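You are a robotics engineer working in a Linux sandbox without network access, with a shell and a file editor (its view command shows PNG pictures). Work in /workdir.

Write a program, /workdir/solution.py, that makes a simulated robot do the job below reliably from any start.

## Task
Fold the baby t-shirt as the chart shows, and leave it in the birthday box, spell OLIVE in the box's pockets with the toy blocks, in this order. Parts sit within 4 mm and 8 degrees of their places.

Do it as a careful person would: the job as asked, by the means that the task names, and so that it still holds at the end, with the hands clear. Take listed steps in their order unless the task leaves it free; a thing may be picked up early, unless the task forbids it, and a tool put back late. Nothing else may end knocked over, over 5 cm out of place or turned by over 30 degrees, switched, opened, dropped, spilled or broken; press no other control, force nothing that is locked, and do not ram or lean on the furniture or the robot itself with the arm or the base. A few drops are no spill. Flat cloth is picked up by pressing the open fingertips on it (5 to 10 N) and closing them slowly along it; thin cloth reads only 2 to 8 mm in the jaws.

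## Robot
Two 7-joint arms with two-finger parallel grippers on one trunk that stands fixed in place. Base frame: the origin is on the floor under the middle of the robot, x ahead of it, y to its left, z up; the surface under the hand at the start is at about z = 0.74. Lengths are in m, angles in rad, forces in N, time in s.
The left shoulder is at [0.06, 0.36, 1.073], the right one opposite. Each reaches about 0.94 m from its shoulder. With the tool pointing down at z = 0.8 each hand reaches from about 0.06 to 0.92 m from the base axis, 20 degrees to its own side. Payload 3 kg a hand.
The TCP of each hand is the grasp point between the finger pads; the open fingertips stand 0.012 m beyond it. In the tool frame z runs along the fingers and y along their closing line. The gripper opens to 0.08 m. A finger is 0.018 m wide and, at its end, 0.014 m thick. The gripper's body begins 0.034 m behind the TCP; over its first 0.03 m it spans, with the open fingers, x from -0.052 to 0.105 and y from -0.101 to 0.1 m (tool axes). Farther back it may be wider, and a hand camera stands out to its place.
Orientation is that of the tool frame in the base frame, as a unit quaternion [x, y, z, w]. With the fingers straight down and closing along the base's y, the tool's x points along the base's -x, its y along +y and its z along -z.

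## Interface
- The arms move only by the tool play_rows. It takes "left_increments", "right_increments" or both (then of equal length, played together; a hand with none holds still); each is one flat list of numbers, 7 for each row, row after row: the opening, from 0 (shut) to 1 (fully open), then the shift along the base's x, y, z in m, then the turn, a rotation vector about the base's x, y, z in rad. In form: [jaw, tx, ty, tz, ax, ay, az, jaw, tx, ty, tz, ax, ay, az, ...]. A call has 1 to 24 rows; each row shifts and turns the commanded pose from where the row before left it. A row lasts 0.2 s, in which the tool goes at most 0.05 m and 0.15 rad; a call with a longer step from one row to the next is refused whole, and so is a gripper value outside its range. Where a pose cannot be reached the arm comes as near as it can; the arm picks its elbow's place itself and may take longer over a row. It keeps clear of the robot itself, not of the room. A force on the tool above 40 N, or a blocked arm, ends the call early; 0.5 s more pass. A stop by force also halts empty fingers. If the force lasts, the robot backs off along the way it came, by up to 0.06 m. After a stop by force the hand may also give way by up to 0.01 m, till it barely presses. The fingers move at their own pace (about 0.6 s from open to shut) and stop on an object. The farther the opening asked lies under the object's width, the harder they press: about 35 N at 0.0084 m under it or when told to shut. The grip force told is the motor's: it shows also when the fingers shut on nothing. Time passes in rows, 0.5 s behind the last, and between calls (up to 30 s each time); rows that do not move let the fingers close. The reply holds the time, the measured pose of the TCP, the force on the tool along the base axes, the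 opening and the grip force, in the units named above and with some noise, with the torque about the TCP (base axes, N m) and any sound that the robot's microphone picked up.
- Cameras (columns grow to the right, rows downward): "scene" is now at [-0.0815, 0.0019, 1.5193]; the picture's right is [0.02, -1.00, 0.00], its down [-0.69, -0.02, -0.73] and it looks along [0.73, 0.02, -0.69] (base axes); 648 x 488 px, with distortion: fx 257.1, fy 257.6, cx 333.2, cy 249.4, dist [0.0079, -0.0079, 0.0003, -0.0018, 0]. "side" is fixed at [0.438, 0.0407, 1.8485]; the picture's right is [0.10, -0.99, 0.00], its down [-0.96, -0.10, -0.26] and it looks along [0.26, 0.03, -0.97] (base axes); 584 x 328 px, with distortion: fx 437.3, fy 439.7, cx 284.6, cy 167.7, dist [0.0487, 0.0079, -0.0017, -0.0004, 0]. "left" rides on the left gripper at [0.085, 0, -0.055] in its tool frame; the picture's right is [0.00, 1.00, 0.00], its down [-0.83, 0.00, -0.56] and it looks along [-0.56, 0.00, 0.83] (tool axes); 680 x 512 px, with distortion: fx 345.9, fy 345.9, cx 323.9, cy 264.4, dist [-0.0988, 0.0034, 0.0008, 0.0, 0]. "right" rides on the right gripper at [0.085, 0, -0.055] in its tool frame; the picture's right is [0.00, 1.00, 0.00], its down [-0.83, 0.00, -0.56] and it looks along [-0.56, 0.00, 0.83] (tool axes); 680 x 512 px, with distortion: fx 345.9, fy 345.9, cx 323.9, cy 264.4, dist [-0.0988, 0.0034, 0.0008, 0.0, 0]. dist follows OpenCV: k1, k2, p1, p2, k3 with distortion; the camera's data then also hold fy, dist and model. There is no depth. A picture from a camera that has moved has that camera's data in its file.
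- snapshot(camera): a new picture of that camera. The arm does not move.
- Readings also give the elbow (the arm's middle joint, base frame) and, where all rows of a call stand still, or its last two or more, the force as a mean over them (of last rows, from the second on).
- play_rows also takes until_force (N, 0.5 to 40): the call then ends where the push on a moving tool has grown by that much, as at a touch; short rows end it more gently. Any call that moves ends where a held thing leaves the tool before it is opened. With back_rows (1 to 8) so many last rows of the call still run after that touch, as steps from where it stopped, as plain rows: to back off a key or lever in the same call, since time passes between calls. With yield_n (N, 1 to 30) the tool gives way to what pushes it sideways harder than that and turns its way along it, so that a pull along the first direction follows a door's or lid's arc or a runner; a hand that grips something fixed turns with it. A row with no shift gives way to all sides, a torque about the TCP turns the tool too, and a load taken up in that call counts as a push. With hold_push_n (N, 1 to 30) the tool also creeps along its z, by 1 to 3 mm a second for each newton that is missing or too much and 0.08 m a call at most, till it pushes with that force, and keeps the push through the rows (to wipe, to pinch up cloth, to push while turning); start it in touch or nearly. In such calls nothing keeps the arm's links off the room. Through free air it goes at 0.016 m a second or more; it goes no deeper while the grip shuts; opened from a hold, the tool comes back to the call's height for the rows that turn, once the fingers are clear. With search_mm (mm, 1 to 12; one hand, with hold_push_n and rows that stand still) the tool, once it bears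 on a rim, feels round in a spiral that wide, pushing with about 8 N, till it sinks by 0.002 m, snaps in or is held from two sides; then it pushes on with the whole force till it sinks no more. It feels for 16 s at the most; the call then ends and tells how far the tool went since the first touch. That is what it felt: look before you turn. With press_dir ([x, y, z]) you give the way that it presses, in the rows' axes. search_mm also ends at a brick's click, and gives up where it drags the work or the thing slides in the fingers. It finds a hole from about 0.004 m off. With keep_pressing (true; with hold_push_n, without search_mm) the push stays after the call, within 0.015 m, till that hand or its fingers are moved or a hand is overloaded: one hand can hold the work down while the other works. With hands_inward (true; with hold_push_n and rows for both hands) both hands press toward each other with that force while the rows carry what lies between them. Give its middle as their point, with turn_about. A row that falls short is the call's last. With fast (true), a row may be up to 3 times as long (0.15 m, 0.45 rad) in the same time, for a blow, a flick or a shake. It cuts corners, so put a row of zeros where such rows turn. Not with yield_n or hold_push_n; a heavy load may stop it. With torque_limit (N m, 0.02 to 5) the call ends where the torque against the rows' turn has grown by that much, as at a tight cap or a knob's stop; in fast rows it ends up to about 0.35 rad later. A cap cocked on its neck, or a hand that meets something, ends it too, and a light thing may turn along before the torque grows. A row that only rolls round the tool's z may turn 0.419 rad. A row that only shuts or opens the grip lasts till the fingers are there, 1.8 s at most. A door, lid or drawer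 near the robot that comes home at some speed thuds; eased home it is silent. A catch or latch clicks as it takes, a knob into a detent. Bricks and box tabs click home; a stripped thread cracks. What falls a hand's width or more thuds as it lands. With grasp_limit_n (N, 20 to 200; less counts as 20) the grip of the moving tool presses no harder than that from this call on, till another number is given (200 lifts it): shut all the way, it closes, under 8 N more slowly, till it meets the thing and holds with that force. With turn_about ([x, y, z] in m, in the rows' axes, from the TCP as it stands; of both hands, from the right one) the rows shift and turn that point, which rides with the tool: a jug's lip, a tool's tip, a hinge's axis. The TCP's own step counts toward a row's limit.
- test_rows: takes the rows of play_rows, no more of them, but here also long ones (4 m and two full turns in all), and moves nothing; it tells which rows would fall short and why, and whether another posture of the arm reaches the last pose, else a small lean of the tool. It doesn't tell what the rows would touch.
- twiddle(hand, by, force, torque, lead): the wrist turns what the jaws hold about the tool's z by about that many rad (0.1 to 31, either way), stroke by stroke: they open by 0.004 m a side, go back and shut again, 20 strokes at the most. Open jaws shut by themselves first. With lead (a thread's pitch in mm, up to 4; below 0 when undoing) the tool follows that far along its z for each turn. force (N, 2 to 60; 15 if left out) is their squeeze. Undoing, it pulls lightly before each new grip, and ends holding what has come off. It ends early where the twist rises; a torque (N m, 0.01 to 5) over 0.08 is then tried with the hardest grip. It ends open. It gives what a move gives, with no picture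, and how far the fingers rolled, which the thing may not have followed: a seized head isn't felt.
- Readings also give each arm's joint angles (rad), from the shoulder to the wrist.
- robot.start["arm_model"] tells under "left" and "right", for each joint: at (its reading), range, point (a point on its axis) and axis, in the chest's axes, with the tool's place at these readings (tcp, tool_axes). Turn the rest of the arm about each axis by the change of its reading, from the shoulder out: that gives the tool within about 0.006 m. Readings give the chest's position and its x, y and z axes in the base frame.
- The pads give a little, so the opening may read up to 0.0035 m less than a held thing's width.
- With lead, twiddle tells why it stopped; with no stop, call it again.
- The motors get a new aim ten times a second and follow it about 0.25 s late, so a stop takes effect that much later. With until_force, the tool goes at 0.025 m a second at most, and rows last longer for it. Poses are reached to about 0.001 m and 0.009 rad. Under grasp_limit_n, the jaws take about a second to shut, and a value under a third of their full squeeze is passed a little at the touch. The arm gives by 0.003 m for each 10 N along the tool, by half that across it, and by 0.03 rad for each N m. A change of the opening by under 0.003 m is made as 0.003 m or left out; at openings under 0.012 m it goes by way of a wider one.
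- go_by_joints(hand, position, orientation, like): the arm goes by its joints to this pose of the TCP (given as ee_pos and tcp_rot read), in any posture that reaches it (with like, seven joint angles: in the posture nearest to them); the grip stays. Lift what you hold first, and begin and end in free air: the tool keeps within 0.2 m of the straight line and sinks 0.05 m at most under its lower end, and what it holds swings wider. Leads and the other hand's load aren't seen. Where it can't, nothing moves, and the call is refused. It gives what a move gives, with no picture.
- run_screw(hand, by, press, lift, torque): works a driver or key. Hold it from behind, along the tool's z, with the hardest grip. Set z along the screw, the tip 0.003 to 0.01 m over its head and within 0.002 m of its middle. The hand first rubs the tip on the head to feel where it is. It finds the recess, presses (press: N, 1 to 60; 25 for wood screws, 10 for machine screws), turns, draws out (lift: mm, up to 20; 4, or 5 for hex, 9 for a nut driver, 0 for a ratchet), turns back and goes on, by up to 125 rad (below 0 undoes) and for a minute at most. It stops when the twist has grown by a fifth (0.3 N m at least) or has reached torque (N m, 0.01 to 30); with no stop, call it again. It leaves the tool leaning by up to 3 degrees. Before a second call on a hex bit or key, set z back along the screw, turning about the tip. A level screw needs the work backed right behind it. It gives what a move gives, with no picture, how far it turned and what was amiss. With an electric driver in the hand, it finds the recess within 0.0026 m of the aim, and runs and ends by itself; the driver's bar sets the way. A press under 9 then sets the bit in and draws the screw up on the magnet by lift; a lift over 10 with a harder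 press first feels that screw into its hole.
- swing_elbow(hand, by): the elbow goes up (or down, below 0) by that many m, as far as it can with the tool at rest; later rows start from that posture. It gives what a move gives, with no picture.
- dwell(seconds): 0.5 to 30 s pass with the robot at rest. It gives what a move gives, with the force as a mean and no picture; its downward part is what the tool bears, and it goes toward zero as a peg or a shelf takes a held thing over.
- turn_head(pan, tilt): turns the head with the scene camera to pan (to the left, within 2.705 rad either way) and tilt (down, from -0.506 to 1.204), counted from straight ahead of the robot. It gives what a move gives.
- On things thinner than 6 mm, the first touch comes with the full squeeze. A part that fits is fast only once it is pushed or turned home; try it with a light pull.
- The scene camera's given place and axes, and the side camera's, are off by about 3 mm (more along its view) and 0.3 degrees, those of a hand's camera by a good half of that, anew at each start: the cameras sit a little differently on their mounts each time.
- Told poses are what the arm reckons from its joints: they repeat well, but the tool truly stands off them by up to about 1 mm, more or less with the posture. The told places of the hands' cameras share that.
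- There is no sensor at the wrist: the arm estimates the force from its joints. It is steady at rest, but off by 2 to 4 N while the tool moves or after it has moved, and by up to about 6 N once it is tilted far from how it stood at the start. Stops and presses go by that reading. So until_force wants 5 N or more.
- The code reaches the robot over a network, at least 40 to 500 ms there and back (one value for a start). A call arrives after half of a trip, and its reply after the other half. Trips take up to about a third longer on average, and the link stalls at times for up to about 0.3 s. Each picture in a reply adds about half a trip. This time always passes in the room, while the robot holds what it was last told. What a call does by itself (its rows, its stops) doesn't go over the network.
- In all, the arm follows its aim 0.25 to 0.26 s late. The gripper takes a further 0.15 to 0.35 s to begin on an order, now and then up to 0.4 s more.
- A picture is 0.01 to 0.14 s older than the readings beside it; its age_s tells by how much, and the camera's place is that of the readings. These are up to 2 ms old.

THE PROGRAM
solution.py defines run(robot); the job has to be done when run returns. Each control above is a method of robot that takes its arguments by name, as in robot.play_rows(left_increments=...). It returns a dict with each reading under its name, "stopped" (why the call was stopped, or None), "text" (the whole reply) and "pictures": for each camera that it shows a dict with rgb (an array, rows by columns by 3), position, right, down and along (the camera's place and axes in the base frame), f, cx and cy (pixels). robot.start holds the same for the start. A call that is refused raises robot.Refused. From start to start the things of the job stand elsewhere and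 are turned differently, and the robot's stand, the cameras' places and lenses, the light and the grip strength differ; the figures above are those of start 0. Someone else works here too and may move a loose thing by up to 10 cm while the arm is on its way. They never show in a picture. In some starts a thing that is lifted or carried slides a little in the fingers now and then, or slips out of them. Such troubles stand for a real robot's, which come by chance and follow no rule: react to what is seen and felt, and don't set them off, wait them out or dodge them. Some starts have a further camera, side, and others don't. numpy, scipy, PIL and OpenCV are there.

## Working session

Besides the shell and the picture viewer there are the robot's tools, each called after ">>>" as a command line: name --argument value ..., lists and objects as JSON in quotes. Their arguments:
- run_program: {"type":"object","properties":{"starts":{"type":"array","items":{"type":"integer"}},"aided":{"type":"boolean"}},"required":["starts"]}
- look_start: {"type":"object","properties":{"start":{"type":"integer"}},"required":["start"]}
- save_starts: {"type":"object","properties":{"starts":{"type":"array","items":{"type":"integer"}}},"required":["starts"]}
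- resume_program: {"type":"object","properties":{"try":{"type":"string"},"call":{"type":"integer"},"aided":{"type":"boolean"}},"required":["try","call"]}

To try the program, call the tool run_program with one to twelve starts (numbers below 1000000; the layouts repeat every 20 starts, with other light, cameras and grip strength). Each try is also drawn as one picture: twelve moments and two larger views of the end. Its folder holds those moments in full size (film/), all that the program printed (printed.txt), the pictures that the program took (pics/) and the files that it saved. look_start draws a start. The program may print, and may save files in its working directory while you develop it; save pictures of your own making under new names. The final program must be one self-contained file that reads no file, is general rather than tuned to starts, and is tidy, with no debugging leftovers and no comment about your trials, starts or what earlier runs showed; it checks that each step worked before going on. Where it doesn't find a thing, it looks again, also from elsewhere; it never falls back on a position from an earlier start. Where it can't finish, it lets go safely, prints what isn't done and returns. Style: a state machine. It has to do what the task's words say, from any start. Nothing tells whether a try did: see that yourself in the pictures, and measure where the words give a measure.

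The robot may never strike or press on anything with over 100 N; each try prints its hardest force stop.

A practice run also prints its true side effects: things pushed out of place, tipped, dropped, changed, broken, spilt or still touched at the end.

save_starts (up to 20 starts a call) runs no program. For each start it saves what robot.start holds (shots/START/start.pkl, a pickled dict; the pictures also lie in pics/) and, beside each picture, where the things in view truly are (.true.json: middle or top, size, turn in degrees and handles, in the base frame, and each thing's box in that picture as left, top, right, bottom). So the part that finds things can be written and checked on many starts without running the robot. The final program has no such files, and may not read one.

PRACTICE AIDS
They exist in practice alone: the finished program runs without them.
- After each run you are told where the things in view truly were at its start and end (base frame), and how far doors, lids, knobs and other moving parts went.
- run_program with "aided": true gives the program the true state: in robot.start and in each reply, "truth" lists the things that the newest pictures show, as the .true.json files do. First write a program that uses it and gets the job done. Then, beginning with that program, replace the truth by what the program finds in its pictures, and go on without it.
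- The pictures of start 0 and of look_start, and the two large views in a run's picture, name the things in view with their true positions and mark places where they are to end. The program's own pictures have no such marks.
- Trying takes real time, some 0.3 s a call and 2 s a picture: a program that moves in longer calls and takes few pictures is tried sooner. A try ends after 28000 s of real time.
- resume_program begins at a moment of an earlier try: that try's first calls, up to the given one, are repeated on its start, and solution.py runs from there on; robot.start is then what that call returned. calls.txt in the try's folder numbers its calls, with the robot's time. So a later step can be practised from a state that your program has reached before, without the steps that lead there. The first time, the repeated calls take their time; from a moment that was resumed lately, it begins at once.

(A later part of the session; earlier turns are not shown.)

>>> run_program --starts '[0,1,5,6,9,10,12,13]' --aided true

```text
start 0: the program ran to its end; ended at 67 s after 48 calls; force stops 0; side effects: none; picture: runs/010_start0/film.png
truly, at the start (base frame, m): birthday box top [0.69, -0.3, 0.744], turned -90.0 degrees; baby t-shirt middle [0.769, 0.098, 0.761], its own corners (two of the hem, then the upper outer ends) [[0.739, 0.003, 0.742], [0.78, 0.033, 0.762], [0.884, 0.055, 0.743], [0.702, 0.172, 0.741]], the middle of its top edge [0.86, 0.1, 0.748], 27% lying open; red toy block middle [0.803, 0.412, 0.756], turned -82.0 degrees; orange toy block middle [0.664, 0.36, 0.756], turned -122.0 degrees; green toy block middle [0.767, 0.355, 0.756], turned -94.0 degrees; blue toy block middle [0.732, 0.478, 0.756], turned -71.0 degrees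; purple toy block middle [0.638, 0.447, 0.756], turned -115.0 degrees; birthday box middle [0.725, -0.3, 0.757], turned -90.0 degrees; folding chart middle [1.048, -0.005, 0.873], turned -86.0 degrees
truly, at the end (base frame, m): birthday box top [0.69, -0.3, 0.744], turned -90.0 degrees; baby t-shirt middle [0.769, 0.098, 0.761], its own corners (two of the hem, then the upper outer ends) [[0.739, 0.003, 0.742], [0.78, 0.033, 0.762], [0.884, 0.055, 0.743], [0.702, 0.172, 0.741]], the middle of its top edge [0.86, 0.1, 0.748], 27% lying open; red toy block middle [0.803, 0.412, 0.756], turned -82.0 degrees; orange toy block middle [0.664, 0.36, 0.756], turned -122.0 degrees; green toy block middle [0.767, 0.355, 0.756], turned -94.0 degrees; blue toy block middle [0.732, 0.478, 0.756], turned -71.0 degrees; purple toy block middle [0.6, -0.061, 0.756], turned -90.0 degrees; birthday box middle [0.725, -0.3, 0.757], turned -90.0 degrees; tissue pack middle [1.12, -0.41, 0.795], turned -87.0 degrees; tissue pack middle [1.12, -0.41, 0.773], turned -93.0 degrees

start 1: the program crashed; ended at 65 s after 40 calls; force stops 0; side effects: none; picture: runs/010_start1/film.png
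truly, at the start (base frame, m): birthday box top [0.69, -0.3, 0.744], turned -90.0 degrees; baby t-shirt middle [0.769, 0.097, 0.761], its own corners (two of the hem, then the upper outer ends) [[0.739, 0.002, 0.742], [0.781, 0.033, 0.762], [0.884, 0.055, 0.743], [0.702, 0.171, 0.741]], the middle of its top edge [0.86, 0.099, 0.748], 27% lying open; red toy block middle [0.809, 0.44, 0.756], turned -116.0 degrees; orange toy block middle [0.739, 0.314, 0.756], turned -159.0 degrees; green toy block middle [0.874, 0.474, 0.756], turned -92.0 degrees; blue toy block middle [0.812, 0.368, 0.756], turned -36.0 degrees; purple toy block middle [0.615, 0.444, 0.756], turned -104.0 degrees; birthday box middle [0.725, -0.3, 0.757], turned -90.0 degrees
truly, at the end (base frame, m): birthday box top [0.69, -0.3, 0.744], turned -90.0 degrees; baby t-shirt middle [0.769, 0.097, 0.761], its own corners (two of the hem, then the upper outer ends) [[0.739, 0.002, 0.742], [0.781, 0.033, 0.762], [0.884, 0.055, 0.743], [0.702, 0.171, 0.741]], the middle of its top edge [0.86, 0.099, 0.748], 27% lying open; red toy block middle [0.809, 0.44, 0.756], turned -116.0 degrees; orange toy block middle [0.739, 0.314, 0.756], turned -159.0 degrees; green toy block middle [0.874, 0.474, 0.756], turned -92.0 degrees; blue toy block middle [0.812, 0.368, 0.756], turned -36.0 degrees; purple toy block middle [0.615, 0.444, 0.756], turned -104.0 degrees
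Traceback (most recent call last):
  File "solution.py", line 143, in run
    r.go('right',([*p[:2],0.78],q),([*p[:2],0.770],q)); r.play({'right':[[0]*7]}); r.info('grasp',['right'])
    ~~~~^^^^^^^^^^^^^^^^^^^^^^^^^^^^^^^^^^^^^^^^^^^^^^
  File "solution.py", line 80, in go
    def go(s,h,*w,**kw): return s.move({h:list(w)},**kw)
                                ~~~~~~^^^^^^^^^^^^^^^^^^
  File "solution.py", line 67, in move
    s.play(rows,**kw)
    ~~~~~~^^^^^^^^^^^
  File "solution.py", line 75, in play
    s.last=s.r.play_rows(**a,**kw)
           ~~~~~~~~~~~~~^^^^^^^^^^
Refused: row 1 steps farther than a row can; nothing moved

start 5: the program crashed; ended at 33 s after 24 calls; force stops 0; side effects: none; picture: runs/010_start5/film.png
truly, at the start (base frame, m): birthday box top [0.69, -0.3, 0.744], turned -90.0 degrees; baby t-shirt middle [0.769, 0.098, 0.761], its own corners (two of the hem, then the upper outer ends) [[0.739, 0.003, 0.742], [0.78, 0.033, 0.762], [0.884, 0.055, 0.743], [0.702, 0.172, 0.741]], the middle of its top edge [0.86, 0.1, 0.748], 27% lying open; red toy block middle [0.926, 0.3, 0.756], turned -120.0 degrees; orange toy block middle [0.6, 0.441, 0.756], turned -102.0 degrees; green toy block middle [0.824, 0.295, 0.756], turned -95.0 degrees; blue toy block middle [0.643, 0.323, 0.756], turned -51.0 degrees; purple toy block middle [0.757, 0.379, 0.756], turned -141.0 degrees; birthday box middle [0.725, -0.3, 0.757], turned -90.0 degrees
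truly, at the end (base frame, m): birthday box top [0.69, -0.3, 0.744], turned -90.0 degrees; baby t-shirt middle [0.769, 0.098, 0.761], its own corners (two of the hem, then the upper outer ends) [[0.739, 0.003, 0.742], [0.78, 0.033, 0.762], [0.884, 0.055, 0.743], [0.702, 0.172, 0.741]], the middle of its top edge [0.86, 0.1, 0.748], 27% lying open; red toy block middle [0.926, 0.3, 0.756], turned -120.0 degrees; orange toy block middle [0.6, 0.441, 0.756], turned -102.0 degrees; green toy block middle [0.824, 0.295, 0.756], turned -95.0 degrees; blue toy block middle [0.643, 0.323, 0.756], turned -51.0 degrees; purple toy block middle [0.757, 0.379, 0.756], turned -141.0 degrees
Traceback (most recent call last):
  File "solution.py", line 143, in run
    r.go('right',([*p[:2],0.78],q),([*p[:2],0.770],q)); r.play({'right':[[0]*7]}); r.info('grasp',['right'])
    ~~~~^^^^^^^^^^^^^^^^^^^^^^^^^^^^^^^^^^^^^^^^^^^^^^
  File "solution.py", line 80, in go
    def go(s,h,*w,**kw): return s.move({h:list(w)},**kw)
                                ~~~~~~^^^^^^^^^^^^^^^^^^
  File "solution.py", line 67, in move
    s.play(rows,**kw)
    ~~~~~~^^^^^^^^^^^
  File "solution.py", line 75, in play
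    s.last=s.r.play_rows(**a,**kw)
           ~~~~~~~~~~~~~^^^^^^^^^^
Refused: row 2 steps farther than a row can; nothing moved

start 6: the program ran to its end; ended at 55 s after 31 calls; force stops 0; side effects: none; picture: runs/010_start6/film.png
truly, at the start (base frame, m): birthday box top [0.69, -0.3, 0.744], turned -90.0 degrees; baby t-shirt middle [0.769, 0.098, 0.761], its own corners (two of the hem, then the upper outer ends) [[0.739, 0.003, 0.742], [0.78, 0.033, 0.762], [0.884, 0.055, 0.743], [0.702, 0.172, 0.741]], the middle of its top edge [0.86, 0.1, 0.748], 27% lying open; red toy block middle [0.762, 0.28, 0.756], turned -82.0 degrees; orange toy block middle [0.587, 0.352, 0.756], turned -96.0 degrees; green toy block middle [0.85, 0.3, 0.756], turned -49.0 degrees; blue toy block middle [0.7, 0.328, 0.756], turned -46.0 degrees; purple toy block middle [0.751, 0.391, 0.756], turned -112.0 degrees; birthday box middle [0.725, -0.3, 0.757], turned -90.0 degrees
truly, at the end (base frame, m): birthday box top [0.69, -0.3, 0.744], turned -90.0 degrees; baby t-shirt middle [0.769, 0.098, 0.761], its own corners (two of the hem, then the upper outer ends) [[0.739, 0.003, 0.742], [0.78, 0.033, 0.762], [0.884, 0.055, 0.743], [0.702, 0.172, 0.741]], the middle of its top edge [0.86, 0.1, 0.748], 27% lying open; red toy block middle [0.762, 0.28, 0.756], turned -82.0 degrees; orange toy block middle [0.843, -0.3, 0.785], turned -90.0 degrees; green toy block middle [0.85, 0.3, 0.756], turned -49.0 degrees; blue toy block middle [0.7, 0.328, 0.756], turned -46.0 degrees; purple toy block middle [0.751, 0.391, 0.756], turned -112.0 degrees; birthday box middle [0.725, -0.3, 0.757], turned -90.0 degrees; tissue pack middle [1.12, -0.41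, 0.795], turned -87.0 degrees; tissue pack middle [1.12, -0.41, 0.773], turned -93.0 degrees; tissue pack middle [1.12, -0.41, 0.751], turned -87.0 degrees

start 9: the program ran to its end; ended at 47 s after 31 calls; force stops 0; side effects: none; picture: runs/010_start9/film.png
truly, at the start (base frame, m): birthday box top [0.69, -0.5, 0.744], turned -90.0 degrees; baby t-shirt middle [0.769, -0.103, 0.761], its own corners (two of the hem, then the upper outer ends) [[0.739, -0.198, 0.742], [0.78, -0.167, 0.762], [0.884, -0.145, 0.743], [0.702, -0.029, 0.741]], the middle of its top edge [0.86, -0.101, 0.748], 27% lying open; red toy block middle [0.75, 0.15, 0.756], turned -89.0 degrees; orange toy block middle [0.593, 0.129, 0.756], turned -155.0 degrees; green toy block middle [0.827, 0.268, 0.756], turned -83.0 degrees; blue toy block middle [0.693, 0.092, 0.756], turned -37.0 degrees; purple toy block middle [0.675, 0.244, 0.756], turned -118.0 degrees
truly, at the end (base frame, m): birthday box top [0.69, -0.5, 0.744], turned -90.0 degrees; baby t-shirt middle [0.769, -0.103, 0.761], its own corners (two of the hem, then the upper outer ends) [[0.739, -0.198, 0.742], [0.78, -0.167, 0.762], [0.884, -0.145, 0.743], [0.702, -0.029, 0.741]], the middle of its top edge [0.86, -0.101, 0.748], 27% lying open; red toy block middle [0.75, 0.15, 0.756], turned -89.0 degrees; orange toy block middle [0.842, -0.5, 0.784], turned -90.0 degrees; green toy block middle [0.827, 0.268, 0.756], turned -83.0 degrees; blue toy block middle [0.693, 0.092, 0.756], turned -37.0 degrees; purple toy block middle [0.675, 0.244, 0.756], turned -118.0 degrees; birthday box middle [0.725, -0.5, 0.757], turned -90.0 degrees; tissue pack middle [1.12, -0.61, 0.795], turned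 -87.0 degrees; tissue pack middle [1.12, -0.61, 0.773], turned -93.0 degrees; tissue pack middle [1.12, -0.61, 0.751], turned -87.0 degrees; folding chart middle [1.014, -0.157, 0.873], turned -97.0 degrees

start 10: the program ran to its end; ended at 48 s after 32 calls; force stops 0; side effects: none; picture: runs/010_start10/film.png
truly, at the start (base frame, m): birthday box top [0.69, -0.3, 0.744], turned -90.0 degrees; baby t-shirt middle [0.769, 0.098, 0.761], its own corners (two of the hem, then the upper outer ends) [[0.739, 0.003, 0.742], [0.78, 0.033, 0.762], [0.884, 0.055, 0.743], [0.702, 0.172, 0.741]], the middle of its top edge [0.86, 0.1, 0.748], 27% lying open; red toy block middle [0.785, 0.329, 0.756], turned -59.0 degrees; orange toy block middle [0.661, 0.353, 0.756], turned -101.0 degrees; green toy block middle [0.944, 0.369, 0.756], turned -50.0 degrees; blue toy block middle [0.599, 0.433, 0.756], turned -4.0 degrees; purple toy block middle [0.725, 0.413, 0.756], turned -114.0 degrees
truly, at the end (base frame, m): birthday box top [0.69, -0.3, 0.744], turned -90.0 degrees; baby t-shirt middle [0.769, 0.098, 0.761], its own corners (two of the hem, then the upper outer ends) [[0.739, 0.003, 0.742], [0.78, 0.033, 0.762], [0.884, 0.055, 0.743], [0.702, 0.172, 0.741]], the middle of its top edge [0.86, 0.1, 0.748], 27% lying open; red toy block middle [0.785, 0.329, 0.756], turned -59.0 degrees; orange toy block middle [0.661, 0.353, 0.756], turned -101.0 degrees; green toy block middle [0.944, 0.369, 0.756], turned -50.0 degrees; blue toy block middle [0.601, -0.06, 0.756], turned -90.0 degrees; purple toy block middle [0.725, 0.413, 0.756], turned -114.0 degrees; birthday box middle [0.725, -0.3, 0.757], turned -90.0 degrees;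 tissue pack middle [1.12, -0.41, 0.795], turned -87.0 degrees; tissue pack middle [1.12, -0.41, 0.773], turned -93.0 degrees

start 12: the program ran to its end; ended at 43 s after 31 calls; force stops 0; side effects: none; picture: runs/010_start12/film.png
truly, at the start (base frame, m): birthday box top [0.69, -0.3, 0.744], turned -90.0 degrees; baby t-shirt middle [0.769, 0.097, 0.761], its own corners (two of the hem, then the upper outer ends) [[0.739, 0.002, 0.742], [0.781, 0.033, 0.762], [0.884, 0.055, 0.743], [0.702, 0.171, 0.741]], the middle of its top edge [0.86, 0.099, 0.748], 27% lying open; red toy block middle [0.807, 0.37, 0.756], turned -69.0 degrees; orange toy block middle [0.592, 0.398, 0.756], turned -114.0 degrees; green toy block middle [0.919, 0.441, 0.756], turned -86.0 degrees; blue toy block middle [0.714, 0.345, 0.756], turned -47.0 degrees; purple toy block middle [0.803, 0.288, 0.756], turned -76.0 degrees; birthday box middle [0.725, -0.3, 0.757], turned -90.0 degrees
truly, at the end (base frame, m): birthday box top [0.69, -0.3, 0.744], turned -90.0 degrees; baby t-shirt middle [0.769, 0.097, 0.761], its own corners (two of the hem, then the upper outer ends) [[0.739, 0.002, 0.742], [0.781, 0.033, 0.762], [0.884, 0.055, 0.743], [0.702, 0.171, 0.741]], the middle of its top edge [0.86, 0.099, 0.748], 27% lying open; red toy block middle [0.807, 0.37, 0.756], turned -69.0 degrees; orange toy block middle [0.841, -0.3, 0.784], turned -90.0 degrees; green toy block middle [0.919, 0.441, 0.756], turned -86.0 degrees; blue toy block middle [0.714, 0.345, 0.756], turned -47.0 degrees; purple toy block middle [0.803, 0.288, 0.756], turned -76.0 degrees; birthday box middle [0.725, -0.3, 0.757], turned -90.0 degrees; tissue pack middle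 [1.12, -0.41, 0.795], turned -87.0 degrees; tissue pack middle [1.12, -0.41, 0.773], turned -93.0 degrees; tissue pack middle [1.12, -0.41, 0.751], turned -87.0 degrees

start 13: the program crashed; ended at 35 s after 24 calls; force stops 0; side effects: none; picture: runs/010_start13/film.png
truly, at the start (base frame, m): birthday box top [0.69, -0.3, 0.744], turned -90.0 degrees; baby t-shirt middle [0.769, 0.098, 0.761], its own corners (two of the hem, then the upper outer ends) [[0.739, 0.003, 0.742], [0.78, 0.033, 0.762], [0.884, 0.055, 0.743], [0.702, 0.172, 0.741]], the middle of its top edge [0.86, 0.1, 0.748], 27% lying open; red toy block middle [0.89, 0.35, 0.756], turned -94.0 degrees; orange toy block middle [0.586, 0.448, 0.756], turned -112.0 degrees; green toy block middle [0.813, 0.473, 0.756], turned -34.0 degrees; blue toy block middle [0.794, 0.352, 0.756], turned -23.0 degrees; purple toy block middle [0.638, 0.319, 0.756], turned -67.0 degrees
truly, at the end (base frame, m): baby t-shirt middle [0.769, 0.098, 0.761], its own corners (two of the hem, then the upper outer ends) [[0.739, 0.003, 0.742], [0.78, 0.033, 0.762], [0.884, 0.055, 0.743], [0.702, 0.172, 0.741]], the middle of its top edge [0.86, 0.1, 0.748], 27% lying open; red toy block middle [0.89, 0.35, 0.756], turned -94.0 degrees; orange toy block middle [0.586, 0.448, 0.756], turned -112.0 degrees; green toy block middle [0.813, 0.473, 0.756], turned -34.0 degrees; blue toy block middle [0.794, 0.352, 0.756], turned -23.0 degrees; purple toy block middle [0.638, 0.319, 0.756], turned -67.0 degrees; folding chart middle [1.037, 0.206, 0.873], turned -97.0 degrees
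Traceback (most recent call last):
  File "solution.py", line 143, in run
    r.go('right',([*p[:2],0.78],q),([*p[:2],0.770],q)); r.play({'right':[[0]*7]}); r.info('grasp',['right'])
    ~~~~^^^^^^^^^^^^^^^^^^^^^^^^^^^^^^^^^^^^^^^^^^^^^^
  File "solution.py", line 80, in go
    def go(s,h,*w,**kw): return s.move({h:list(w)},**kw)
                                ~~~~~~^^^^^^^^^^^^^^^^^^
  File "solution.py", line 67, in move
    s.play(rows,**kw)
    ~~~~~~^^^^^^^^^^^
  File "solution.py", line 75, in play
    s.last=s.r.play_rows(**a,**kw)
           ~~~~~~~~~~~~~^^^^^^^^^^
Refused: row 2 steps farther than a row can; nothing moved
```

```bash
cd /workdir; ls; ls runs | tail -30; wc -l *.py
```

```text
exp009.py
fake.py
lib0.py
lib1.py
lib2.py
lib3.py
log.txt
m.py
o.py
pics
runs
seq.py
shots
solution.py
start0
summ.py
t1.py
t2.py
t3.py
v
008_start10
008_start11
008_start12
008_start13
008_start2
008_start3
008_start4
008_start5
008_start6
008_start8
009_start0
009_start1
009_start10
009_start11
009_start12
009_start13
009_start2
009_start3
009_start4
009_start5
009_start6
009_start8
010_start0
010_start1
010_start10
010_start12
010_start13
010_start5
010_start6
010_start9
  255 exp009.py
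   26 fake.py
  105 lib0.py
   60 lib1.py
  110 lib2.py
   84 lib3.py
   20 m.py
   49 o.py
   13 seq.py
  148 solution.py
   25 summ.py
   11 t1.py
   13 t2.py
   18 t3.py
  937 total
```

```bash
cd /workdir; cat lib2.py; cat lib3.py
```

```text
import time, pickle
import numpy as np, cv2
from scipy.spatial.transform import Rotation as Rot
DOWN = Rot.from_quat([0, 1, 0, 0])
def tool(yaw=0.0, pitch=0.0, roll=0.0):
    return Rot.from_euler('ZYX', [yaw, pitch, roll], degrees=True) * DOWN
_log=open('log.txt','w')
np.set_printoptions(precision=4,suppress=True)
def print(*a):
    _log.write(' '.join(str(x) for x in a)+'\n'); _log.flush()
SH={'left':np.array([0.06,0.36,1.073]),'right':np.array([0.06,-0.36,1.073])}
LIM=0.708
def stretch(h,p,z):
    v=SH[h]-(np.array(p)-0.207*z); a=v@z
    return np.hypot(a,np.linalg.norm(v-a*z)-0.088)
def unit(v): return np.array(v)/np.linalg.norm(v)
def rot2(v,deg):
    c,s=np.cos(np.radians(deg)),np.sin(np.radians(deg)); return np.array([c*v[0]-s*v[1],s*v[0]+c*v[1]])
def az(v): return np.degrees(np.arctan2(v[1],v[0]))
def ext(P,d): return P[np.argmax(P@np.array(d))]
def leaned(q,n,deg):
    """wrist moves toward n"""
    return Rot.from_rotvec(np.radians(deg)*np.array([-n[1],n[0],0]))*q
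def reach(h,p,q):
    z=q.apply([0,0,1])
    if stretch(h,p,z)<=LIM: return q
    n=unit(SH[h][:2]-np.array(p[:2])); T=Rot.from_rotvec(np.radians(np.arange(0,70,0.5))[:,None]*np.array([-n[1],n[0],0]))
    s=np.array([stretch(h,p,w) for w in T.apply(z)])
    return T[int(np.argmax(s<=LIM) if s.min()<=LIM else s.argmin())]*q
class R:
    def __init__(s, robot):
        s.r = robot; s.last = robot.start
        if 'left_ee_pos' not in s.last: s.last=robot.dwell(seconds=0.5)
        s.jaw = {h: min(1.0, s.last[h+'_width']/0.08) if s.last[h+'_grip_force']<3 else 0.0 for h in SH}
        s.truth=s.last.get('truth')
    def pos(s,h): return np.array(s.last[h+'_ee_pos'])
    def rot(s,h): return Rot.from_quat(s.last[h+'_tcp_rot'])
    def info(s,tag='',hs=SH):
        l=s.last
        print(f"[{tag}] t={l['time_s']:.1f}",' | '.join(f"{h[0]} {l[h+'_ee_pos']} w {l[h+'_width']} Fz {l[h+'_force'][2]} g {l[h+'_grip_force']} tilt {np.degrees(np.arccos(min(1,-s.rot(h).apply([0,0,1])[2]))):.0f}" for h in hs))
    def shirt(s):
        for t in s.truth or []:
            if 'shirt' in t.get('name',''): return t
    def ps(s,tag=''):
        t=s.shirt()
        if t: print('   shirt',tag,{k:t[k] for k in t if k not in('name','corners')})
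    def move(s,W,step=0.05,astep=0.145,**kw):
        cur={h:(s.pos(h),s.rot(h)) for h in W}; rows={h:[] for h in W}
        for i in range(len(next(iter(W.values())))):
            goal={}
            for h in W:
                p,q,j=(list(W[h][i])+[None,None])[:3]
                p=cur[h][0] if p is None else np.array(p,float); q=cur[h][1] if q is None else q
                if j is not None: s.jaw[h]=j
                goal[h]=(p,reach(h,p,q))
            n=max(1,max(int(np.ceil(max(np.linalg.norm(goal[h][0]-cur[h][0])/step*1.001,(goal[h][1]*cur[h][1].inv()).magnitude()/astep))) for h in W))
            while True:
                new={}
                for h in W:
                    d=(goal[h][0]-cur[h][0])/n; w=(goal[h][1]*cur[h][1].inv()).as_rotvec()/n
                    Q=[cur[h][1]]+[reach(h,cur[h][0]+d*k,Rot.from_rotvec(w*k)*cur[h][1]) for k in range(1,n)]+[goal[h][1]]
                    new[h]=[[s.jaw[h],*d,*(b*a.inv()).as_rotvec()] for a,b in zip(Q,Q[1:])]
                if max(np.linalg.norm(x[4:]) for h in W for x in new[h])<0.149 or n>60: break
                n+=1
            for h in W: rows[h]+=new[h]
            cur=goal
        s.play(rows,**kw)
        e=max(np.linalg.norm(s.pos(h)-cur[h][0]) for h in W)
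        if e>0.008 and not kw: print('SHORT',{h:(cur[h][0],s.pos(h)) for h in W},[x for x in s.last['text'].split('\n') if 'row' in x])
        return e<0.008
    def play(s,rows,**kw):
        N=len(next(iter(rows.values())))
        for i in range(0,N,24):
            a={h+'_increments':[float(x) for r in rows[h][i:i+24] for x in r] for h in rows}
            s.last=s.r.play_rows(**a,**kw)
            for h in rows: s.jaw[h]=rows[h][min(N,i+24)-1][0]
            if s.last['stopped']:
                print('STOP',s.last['stopped'][:110]); break
        return s.last
    def go(s,h,*w,**kw): return s.move({h:list(w)},**kw)
    def snap(s,c):
        r=s.r.snapshot(camera=c)
        s.truth=r.get('truth') or s.truth
        return r['pictures'][c]
IDS= {0: [0.6577, -0.0452, 1.0077], 1: [0.6605, -0.153, 1.0781], 2: [0.5659, -0.1448, 1.0394], 3: [0.5265, -0.13, 1.0866], 4: [0.5378, -0.1067, 1.015], 5: [0.6299, -0.1142, 1.0629], 6: [0.6469, -0.1997, 1.0478], 7: [0.5886, -0.1674, 1.0523], 8: [0.6442, -0.1307, 1.0904], 9: [0.5019, -0.229, 1.0721], 10: [0.4821, -0.0498, 1.0445], 11: [0.6222, -0.1398, 1.0833], 12: [0.6463, -0.1083, 1.0255], 13: [0.5315, -0.1118, 1.0808], 14: [0.6714, -0.1139, 1.0905], 15: [0.48, -0.0727, 1.0371], 16: [0.6711, -0.1308, 1.0329], 17: [0.4089, -0.039, 1.0803], 18: [0.5803, -0.1012, 1.0886], 19: [0.5134, -0.0854, 0.9853]}
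def sid(robot):
    p=np.array(robot.start['right_ee_pos'])
    return min(IDS,key=lambda k:np.linalg.norm(p-IDS[k]))
def project(c,P):
    d=P-np.array(c['position']); z=np.maximum(d@np.array(c['along']),1e-3); x=d@np.array(c['right'])/z; y=d@np.array(c['down'])/z
    k1,k2,p1,p2,k3=c.get('dist',[0]*5); r2=np.minimum(x*x+y*y,2.5); g=1+k1*r2+k2*r2*r2
    return np.stack([c['cx']+c['f']*(x*g+2*p1*x*y+p2*(r2+2*x*x)),c['cy']+c.get('fy',c['f'])*(y*g+p1*(r2+2*y*y)+2*p2*x*y)],-1)
def outline(c,z=0.746,x0=0.44,x1=0.93,y0=-0.5,y1=0.4,res=0.001):
    X,Y=np.meshgrid(np.arange(x1,x0,-res),np.arange(y1,y0,-res),indexing='ij')
    uv=project(c,np.stack([X,Y,np.full_like(X,z)],-1)).astype(np.float32)
    im=cv2.GaussianBlur(cv2.remap(c['rgb'],uv[...,0],uv[...,1],cv2.INTER_LINEAR).astype(np.float32),(0,0),1)
    r,g,b=im[...,0],im[...,1],im[...,2]; s=r+g+b+20
    m=(((g-r)/s>0.07)&(np.abs(b-g)/s<0.065)).astype(np.uint8)
    m=cv2.morphologyEx(m,cv2.MORPH_OPEN,np.ones((3,3)))
    cs,_=cv2.findContours(m,cv2.RETR_EXTERNAL,cv2.CHAIN_APPROX_NONE)
    k=max(cs,key=cv2.contourArea)[:,0,:]
    return np.stack([x1-k[:,1]*res,y1-k[:,0]*res],-1)
def edge_line(P,n,lo=0.1,hi=0.9):
    """line through the outline's side that faces n; returns point, outward normal"""
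    for it in range(2):
        t=np.array([-n[1],n[0]]); s=P@t; a,b=s.min(),s.max(); pts=[]
        for x in np.linspace(a+lo*(b-a),a+hi*(b-a),25):
            Q=P[np.abs(s-x)<0.002]; pts.append(ext(Q,n))
        pts=np.array(pts); k=np.polyfit(pts@t,pts@n,1); n=unit(n-k[0]*t)
    return pts.mean(0),n
def look(r,at=(0.61,0.05,1.08)):
    r.move({'left':[(at,tool(0,16),0.6)],'right':[([0.55,-0.33,0.95],tool(90),0.35)]})
    c=r.snap('left'); r.ps(); return outline(c)
def hq(h,n):
    y=(az(n)+90)%180-90
    return tool(y+(-90 if h=='left' else 90))
def pinch(r,W,op=0.3,f=4,z=0.7565,z0=0.82):
    r.move({h:[([*W[h][0],z0],W[h][1],op),([*W[h][0],z+0.012],W[h][1]),([*W[h][0],z],W[h][1])] for h in W})
    r.play({h:[[op]+[0]*6,[0]*7] for h in W},hold_push_n=f); r.info('shut',W)
    weak=[h for h in W if r.last[h+'_grip_force']<12]
    if weak:
        r.play({h:[[0,0,0,0.003,0,0,0],[min(1,r.last[h+'_width']/0.08+0.08),0,0,0,0,0,0],[0]*7] for h in weak}); r.info('firm',W)
def release(r,hs,n,wipe=0.004,op=0.25,rise=0.004,k=1):
    r.play({h:[[op,0,0,0,0,0,0]]+[[op,*(wipe*np.array(n)/k),rise/k,0,0,0]]*k+[[op,0,0,0.01,0,0,0]] for h in hs})
    r.move({h:[(r.pos(h)+[0,0,0.06],)] for h in hs})
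def spread(r,o):
    d=0.07; sep=0.28; A=np.array([0.690,0.157]);H=o['H']
    r.move({'left':[([0.66,0.2,0.88],tool(-90,-10),0.3)],'right':[([0.68,-0.05,0.88],tool(90,-10),0.3)]})
    pinch(r,{'right':(H,tool(o['hy'],-10)),'left':(A,tool(-90,-10))})
    yl=0.185; yr=yl-sep; QL,QR=tool(-90),tool(90)
    r.move({'left':[([0.66,0.17,0.9],QL),([0.56,yl,1.06+d],),([0.45,yl,1.03+d],)],'right':[([0.66,-0.06,0.9],QR),([0.56,yr,1.06],),([0.45,yr,1.03],)]}); r.info('up')
    X=0.84; e=o['e']; zr=o['zr']
    r.move({'left':[([0.45,yl,0.80+d],),([0.47+d,yl,0.785],),([X-0.025,yl,0.775],QL),([X,yl+0.005,0.762],QL)],
           'right':[([0.45,yr,0.80],),([0.47,yr,0.785],),([X-0.025-e,yr,max(zr,0.775)],QR),([X-e,yr+0.005,zr],QR)]}); r.info('laid')
    if o['wipe']:
        r.play({'left':[[0.25]+[0]*6]+[[0.25,0,0,0.012,0,0,0]]*3,'right':[[o['wop']]+[0]*6]+[[o['wop'],o['wipe']/3,0,0,0,0,0]]*3})
    release(r,SH,[0,0])
def arc(r,G,c=0.2,zend=0.766,N=8,step=0.03,Q=None):
    W={h:[] for h in G}; z0={h:r.pos(h)[2] for h in G}
    for i in range(1,N+1):
        t=np.pi*i/N
        for h,g in G.items():
            p=r.pos(h)[:2]; m=(p+g)/2; e=(p-g)/2; d=np.linalg.norm(e); k=1-c*np.sin(t)
            W[h].append(([*(m+e*k*np.cos(t)),z0[h]+(zend-z0[h])*i/N+d*k*np.sin(t)],Q(h,i/N)))
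    r.move(W,step=step); r.info('folded',G)
def collar(P,u):
    v=rot2(u,-90); top=ext(P,u); Q=P[(P-top)@u>-0.03]; c=np.median(Q@v)
    a=ext(Q[Q@v>c],u+0.2*v); b=ext(Q[Q@v<c],u-0.2*v); return (a+b)/2
def side(r,P,nk,u,n,m,o,lean):
    Q=P[((P-nk)@u>-0.19)&((P-nk)@n>0.145)]
    up=ext(Q,n+0.5*u); lo=ext(Q,n-0.8*u); s=up*0.55+lo*0.45
    B=Q[np.abs((Q-s)@u)<0.003]; s=ext(B,n)-0.009*n; s=s+max(0,0.528-s[0])/-n[0]*-n if n[0]<0 else s
    B=P[(P-nk)@u<-0.25]; hem=ext(B,n-u); hem=hem+0.018*u; hem=ext(B[np.abs((B-hem)@u)<0.003],n)-0.008*n
    mir=lambda p:p-2*((p-m)@n)*n
    G={'left':s,'right':hem}; print('side',G,'nk',nk,'u',u)
    r.move({h:[([*G[h],0.87],hq(h,n),0.3)] for h in G})
    pinch(r,{h:(G[h],hq(h,n)) for h in G})
    arc(r,{h:mir(G[h]) for h in G},Q=lambda h,t:leaned(hq(h,n),-n,lean*t))
    release(r,G,-n,wipe=o['fw'],k=2)
def strip(P,u):
    a,n1=edge_line(P,rot2(u,-90),0.15,0.92); b,n2=edge_line(P,rot2(u,90),0.15,0.92)
    v=unit(n1-n2); u=rot2(v,90); c=(a+b)/2; s=(P-c)@u; w=(P-c)@v
    hem=np.percentile(s[(s<s.min()+0.03)&(np.abs(w)<0.05)],50)
    prof=[round(float(np.ptp(w[np.abs(s-x)<0.003])),3) for x in np.linspace(s.max()-0.035,hem+0.015,6)]
    print('strip len',round(s.max()-hem,3),'widths',prof,'collar off',round((collar(P,u)-c)@v,3),'u',u)
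    return c+s.max()*u,c+hem*u,u,v
def press_move(r,W,f=4,z=0.763,op=0.5):
    r.move({h:[([*W[h][0][0],0.85],W[h][0][1],op),([*W[h][0][0],z+0.012],W[h][0][1]),([*W[h][0][0],z],W[h][0][1])] for h in W})
    r.play({h:[[op]+[0]*6]*2 for h in W},hold_push_n=f); r.info('pressed',W)
    r.move({h:[([*p,r.pos(h)[2]],q) for p,q in W[h][1:]] for h in W},step=0.02,astep=0.1,hold_push_n=f); r.info('pushed',W)
    r.move({h:[(r.pos(h)+[0,0,0.07],)] for h in W})
def sides(r,o):
    P=look(r)
    u=unit([-0.2,1])
    def frame(P):
        nk=collar(P,u); h2=ext(P,[-0.5,-1]); uu=rot2(unit(nk-h2),20); return nk,uu,rot2(uu,-90),h2
    nk,u,v,h2=frame(P)
    if o['sweep']:
        h1=ext(P,v-u); p=h1+0.022*u; q=tool(az(v))
        r.move({'left':[([0.6,0.3,1.0],tool(-45))],'right':[([*p,0.87],q,0.15)]})
        r.go('right',([*(p-0.06*v),0.79],q),([*(p-0.06*v),o['sweep']],q),([*(p+0.04*v),o['sweep']],q),step=0.02); r.info('swept',['right'])
        r.go('right',(r.pos('right')+[0,0,0.07],))
        P=look(r); nk,u,v,h2=frame(P)
    side(r,P,nk,u,v,nk+0.076*v,o,o['lean'])
    P=look(r)
    m,v=edge_line(P,v); u=rot2(v,90); nk=collar(P,u); on=lambda x:m+((nk-m)@u+x)*u-0.014*v
    sh=np.array([o['sh'],0]); W={'left':on(-0.08),'right':on(-0.27)}
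    r.move({h:[([*W[h],0.87],hq(h,v),0.1)] for h in W})
    press_move(r,{h:[(W[h],hq(h,v)),(W[h]+sh,hq(h,v))] for h in W},op=0.1)
    P=look(r)
    m,v=edge_line(P,v); u=rot2(v,90); nk=collar(P,u); print('far edge from collar',(m-nk)@v)
    side(r,P,nk,u,-v,m-0.153*v,o,0)
    P=look(r)
    return strip(P,u)
```

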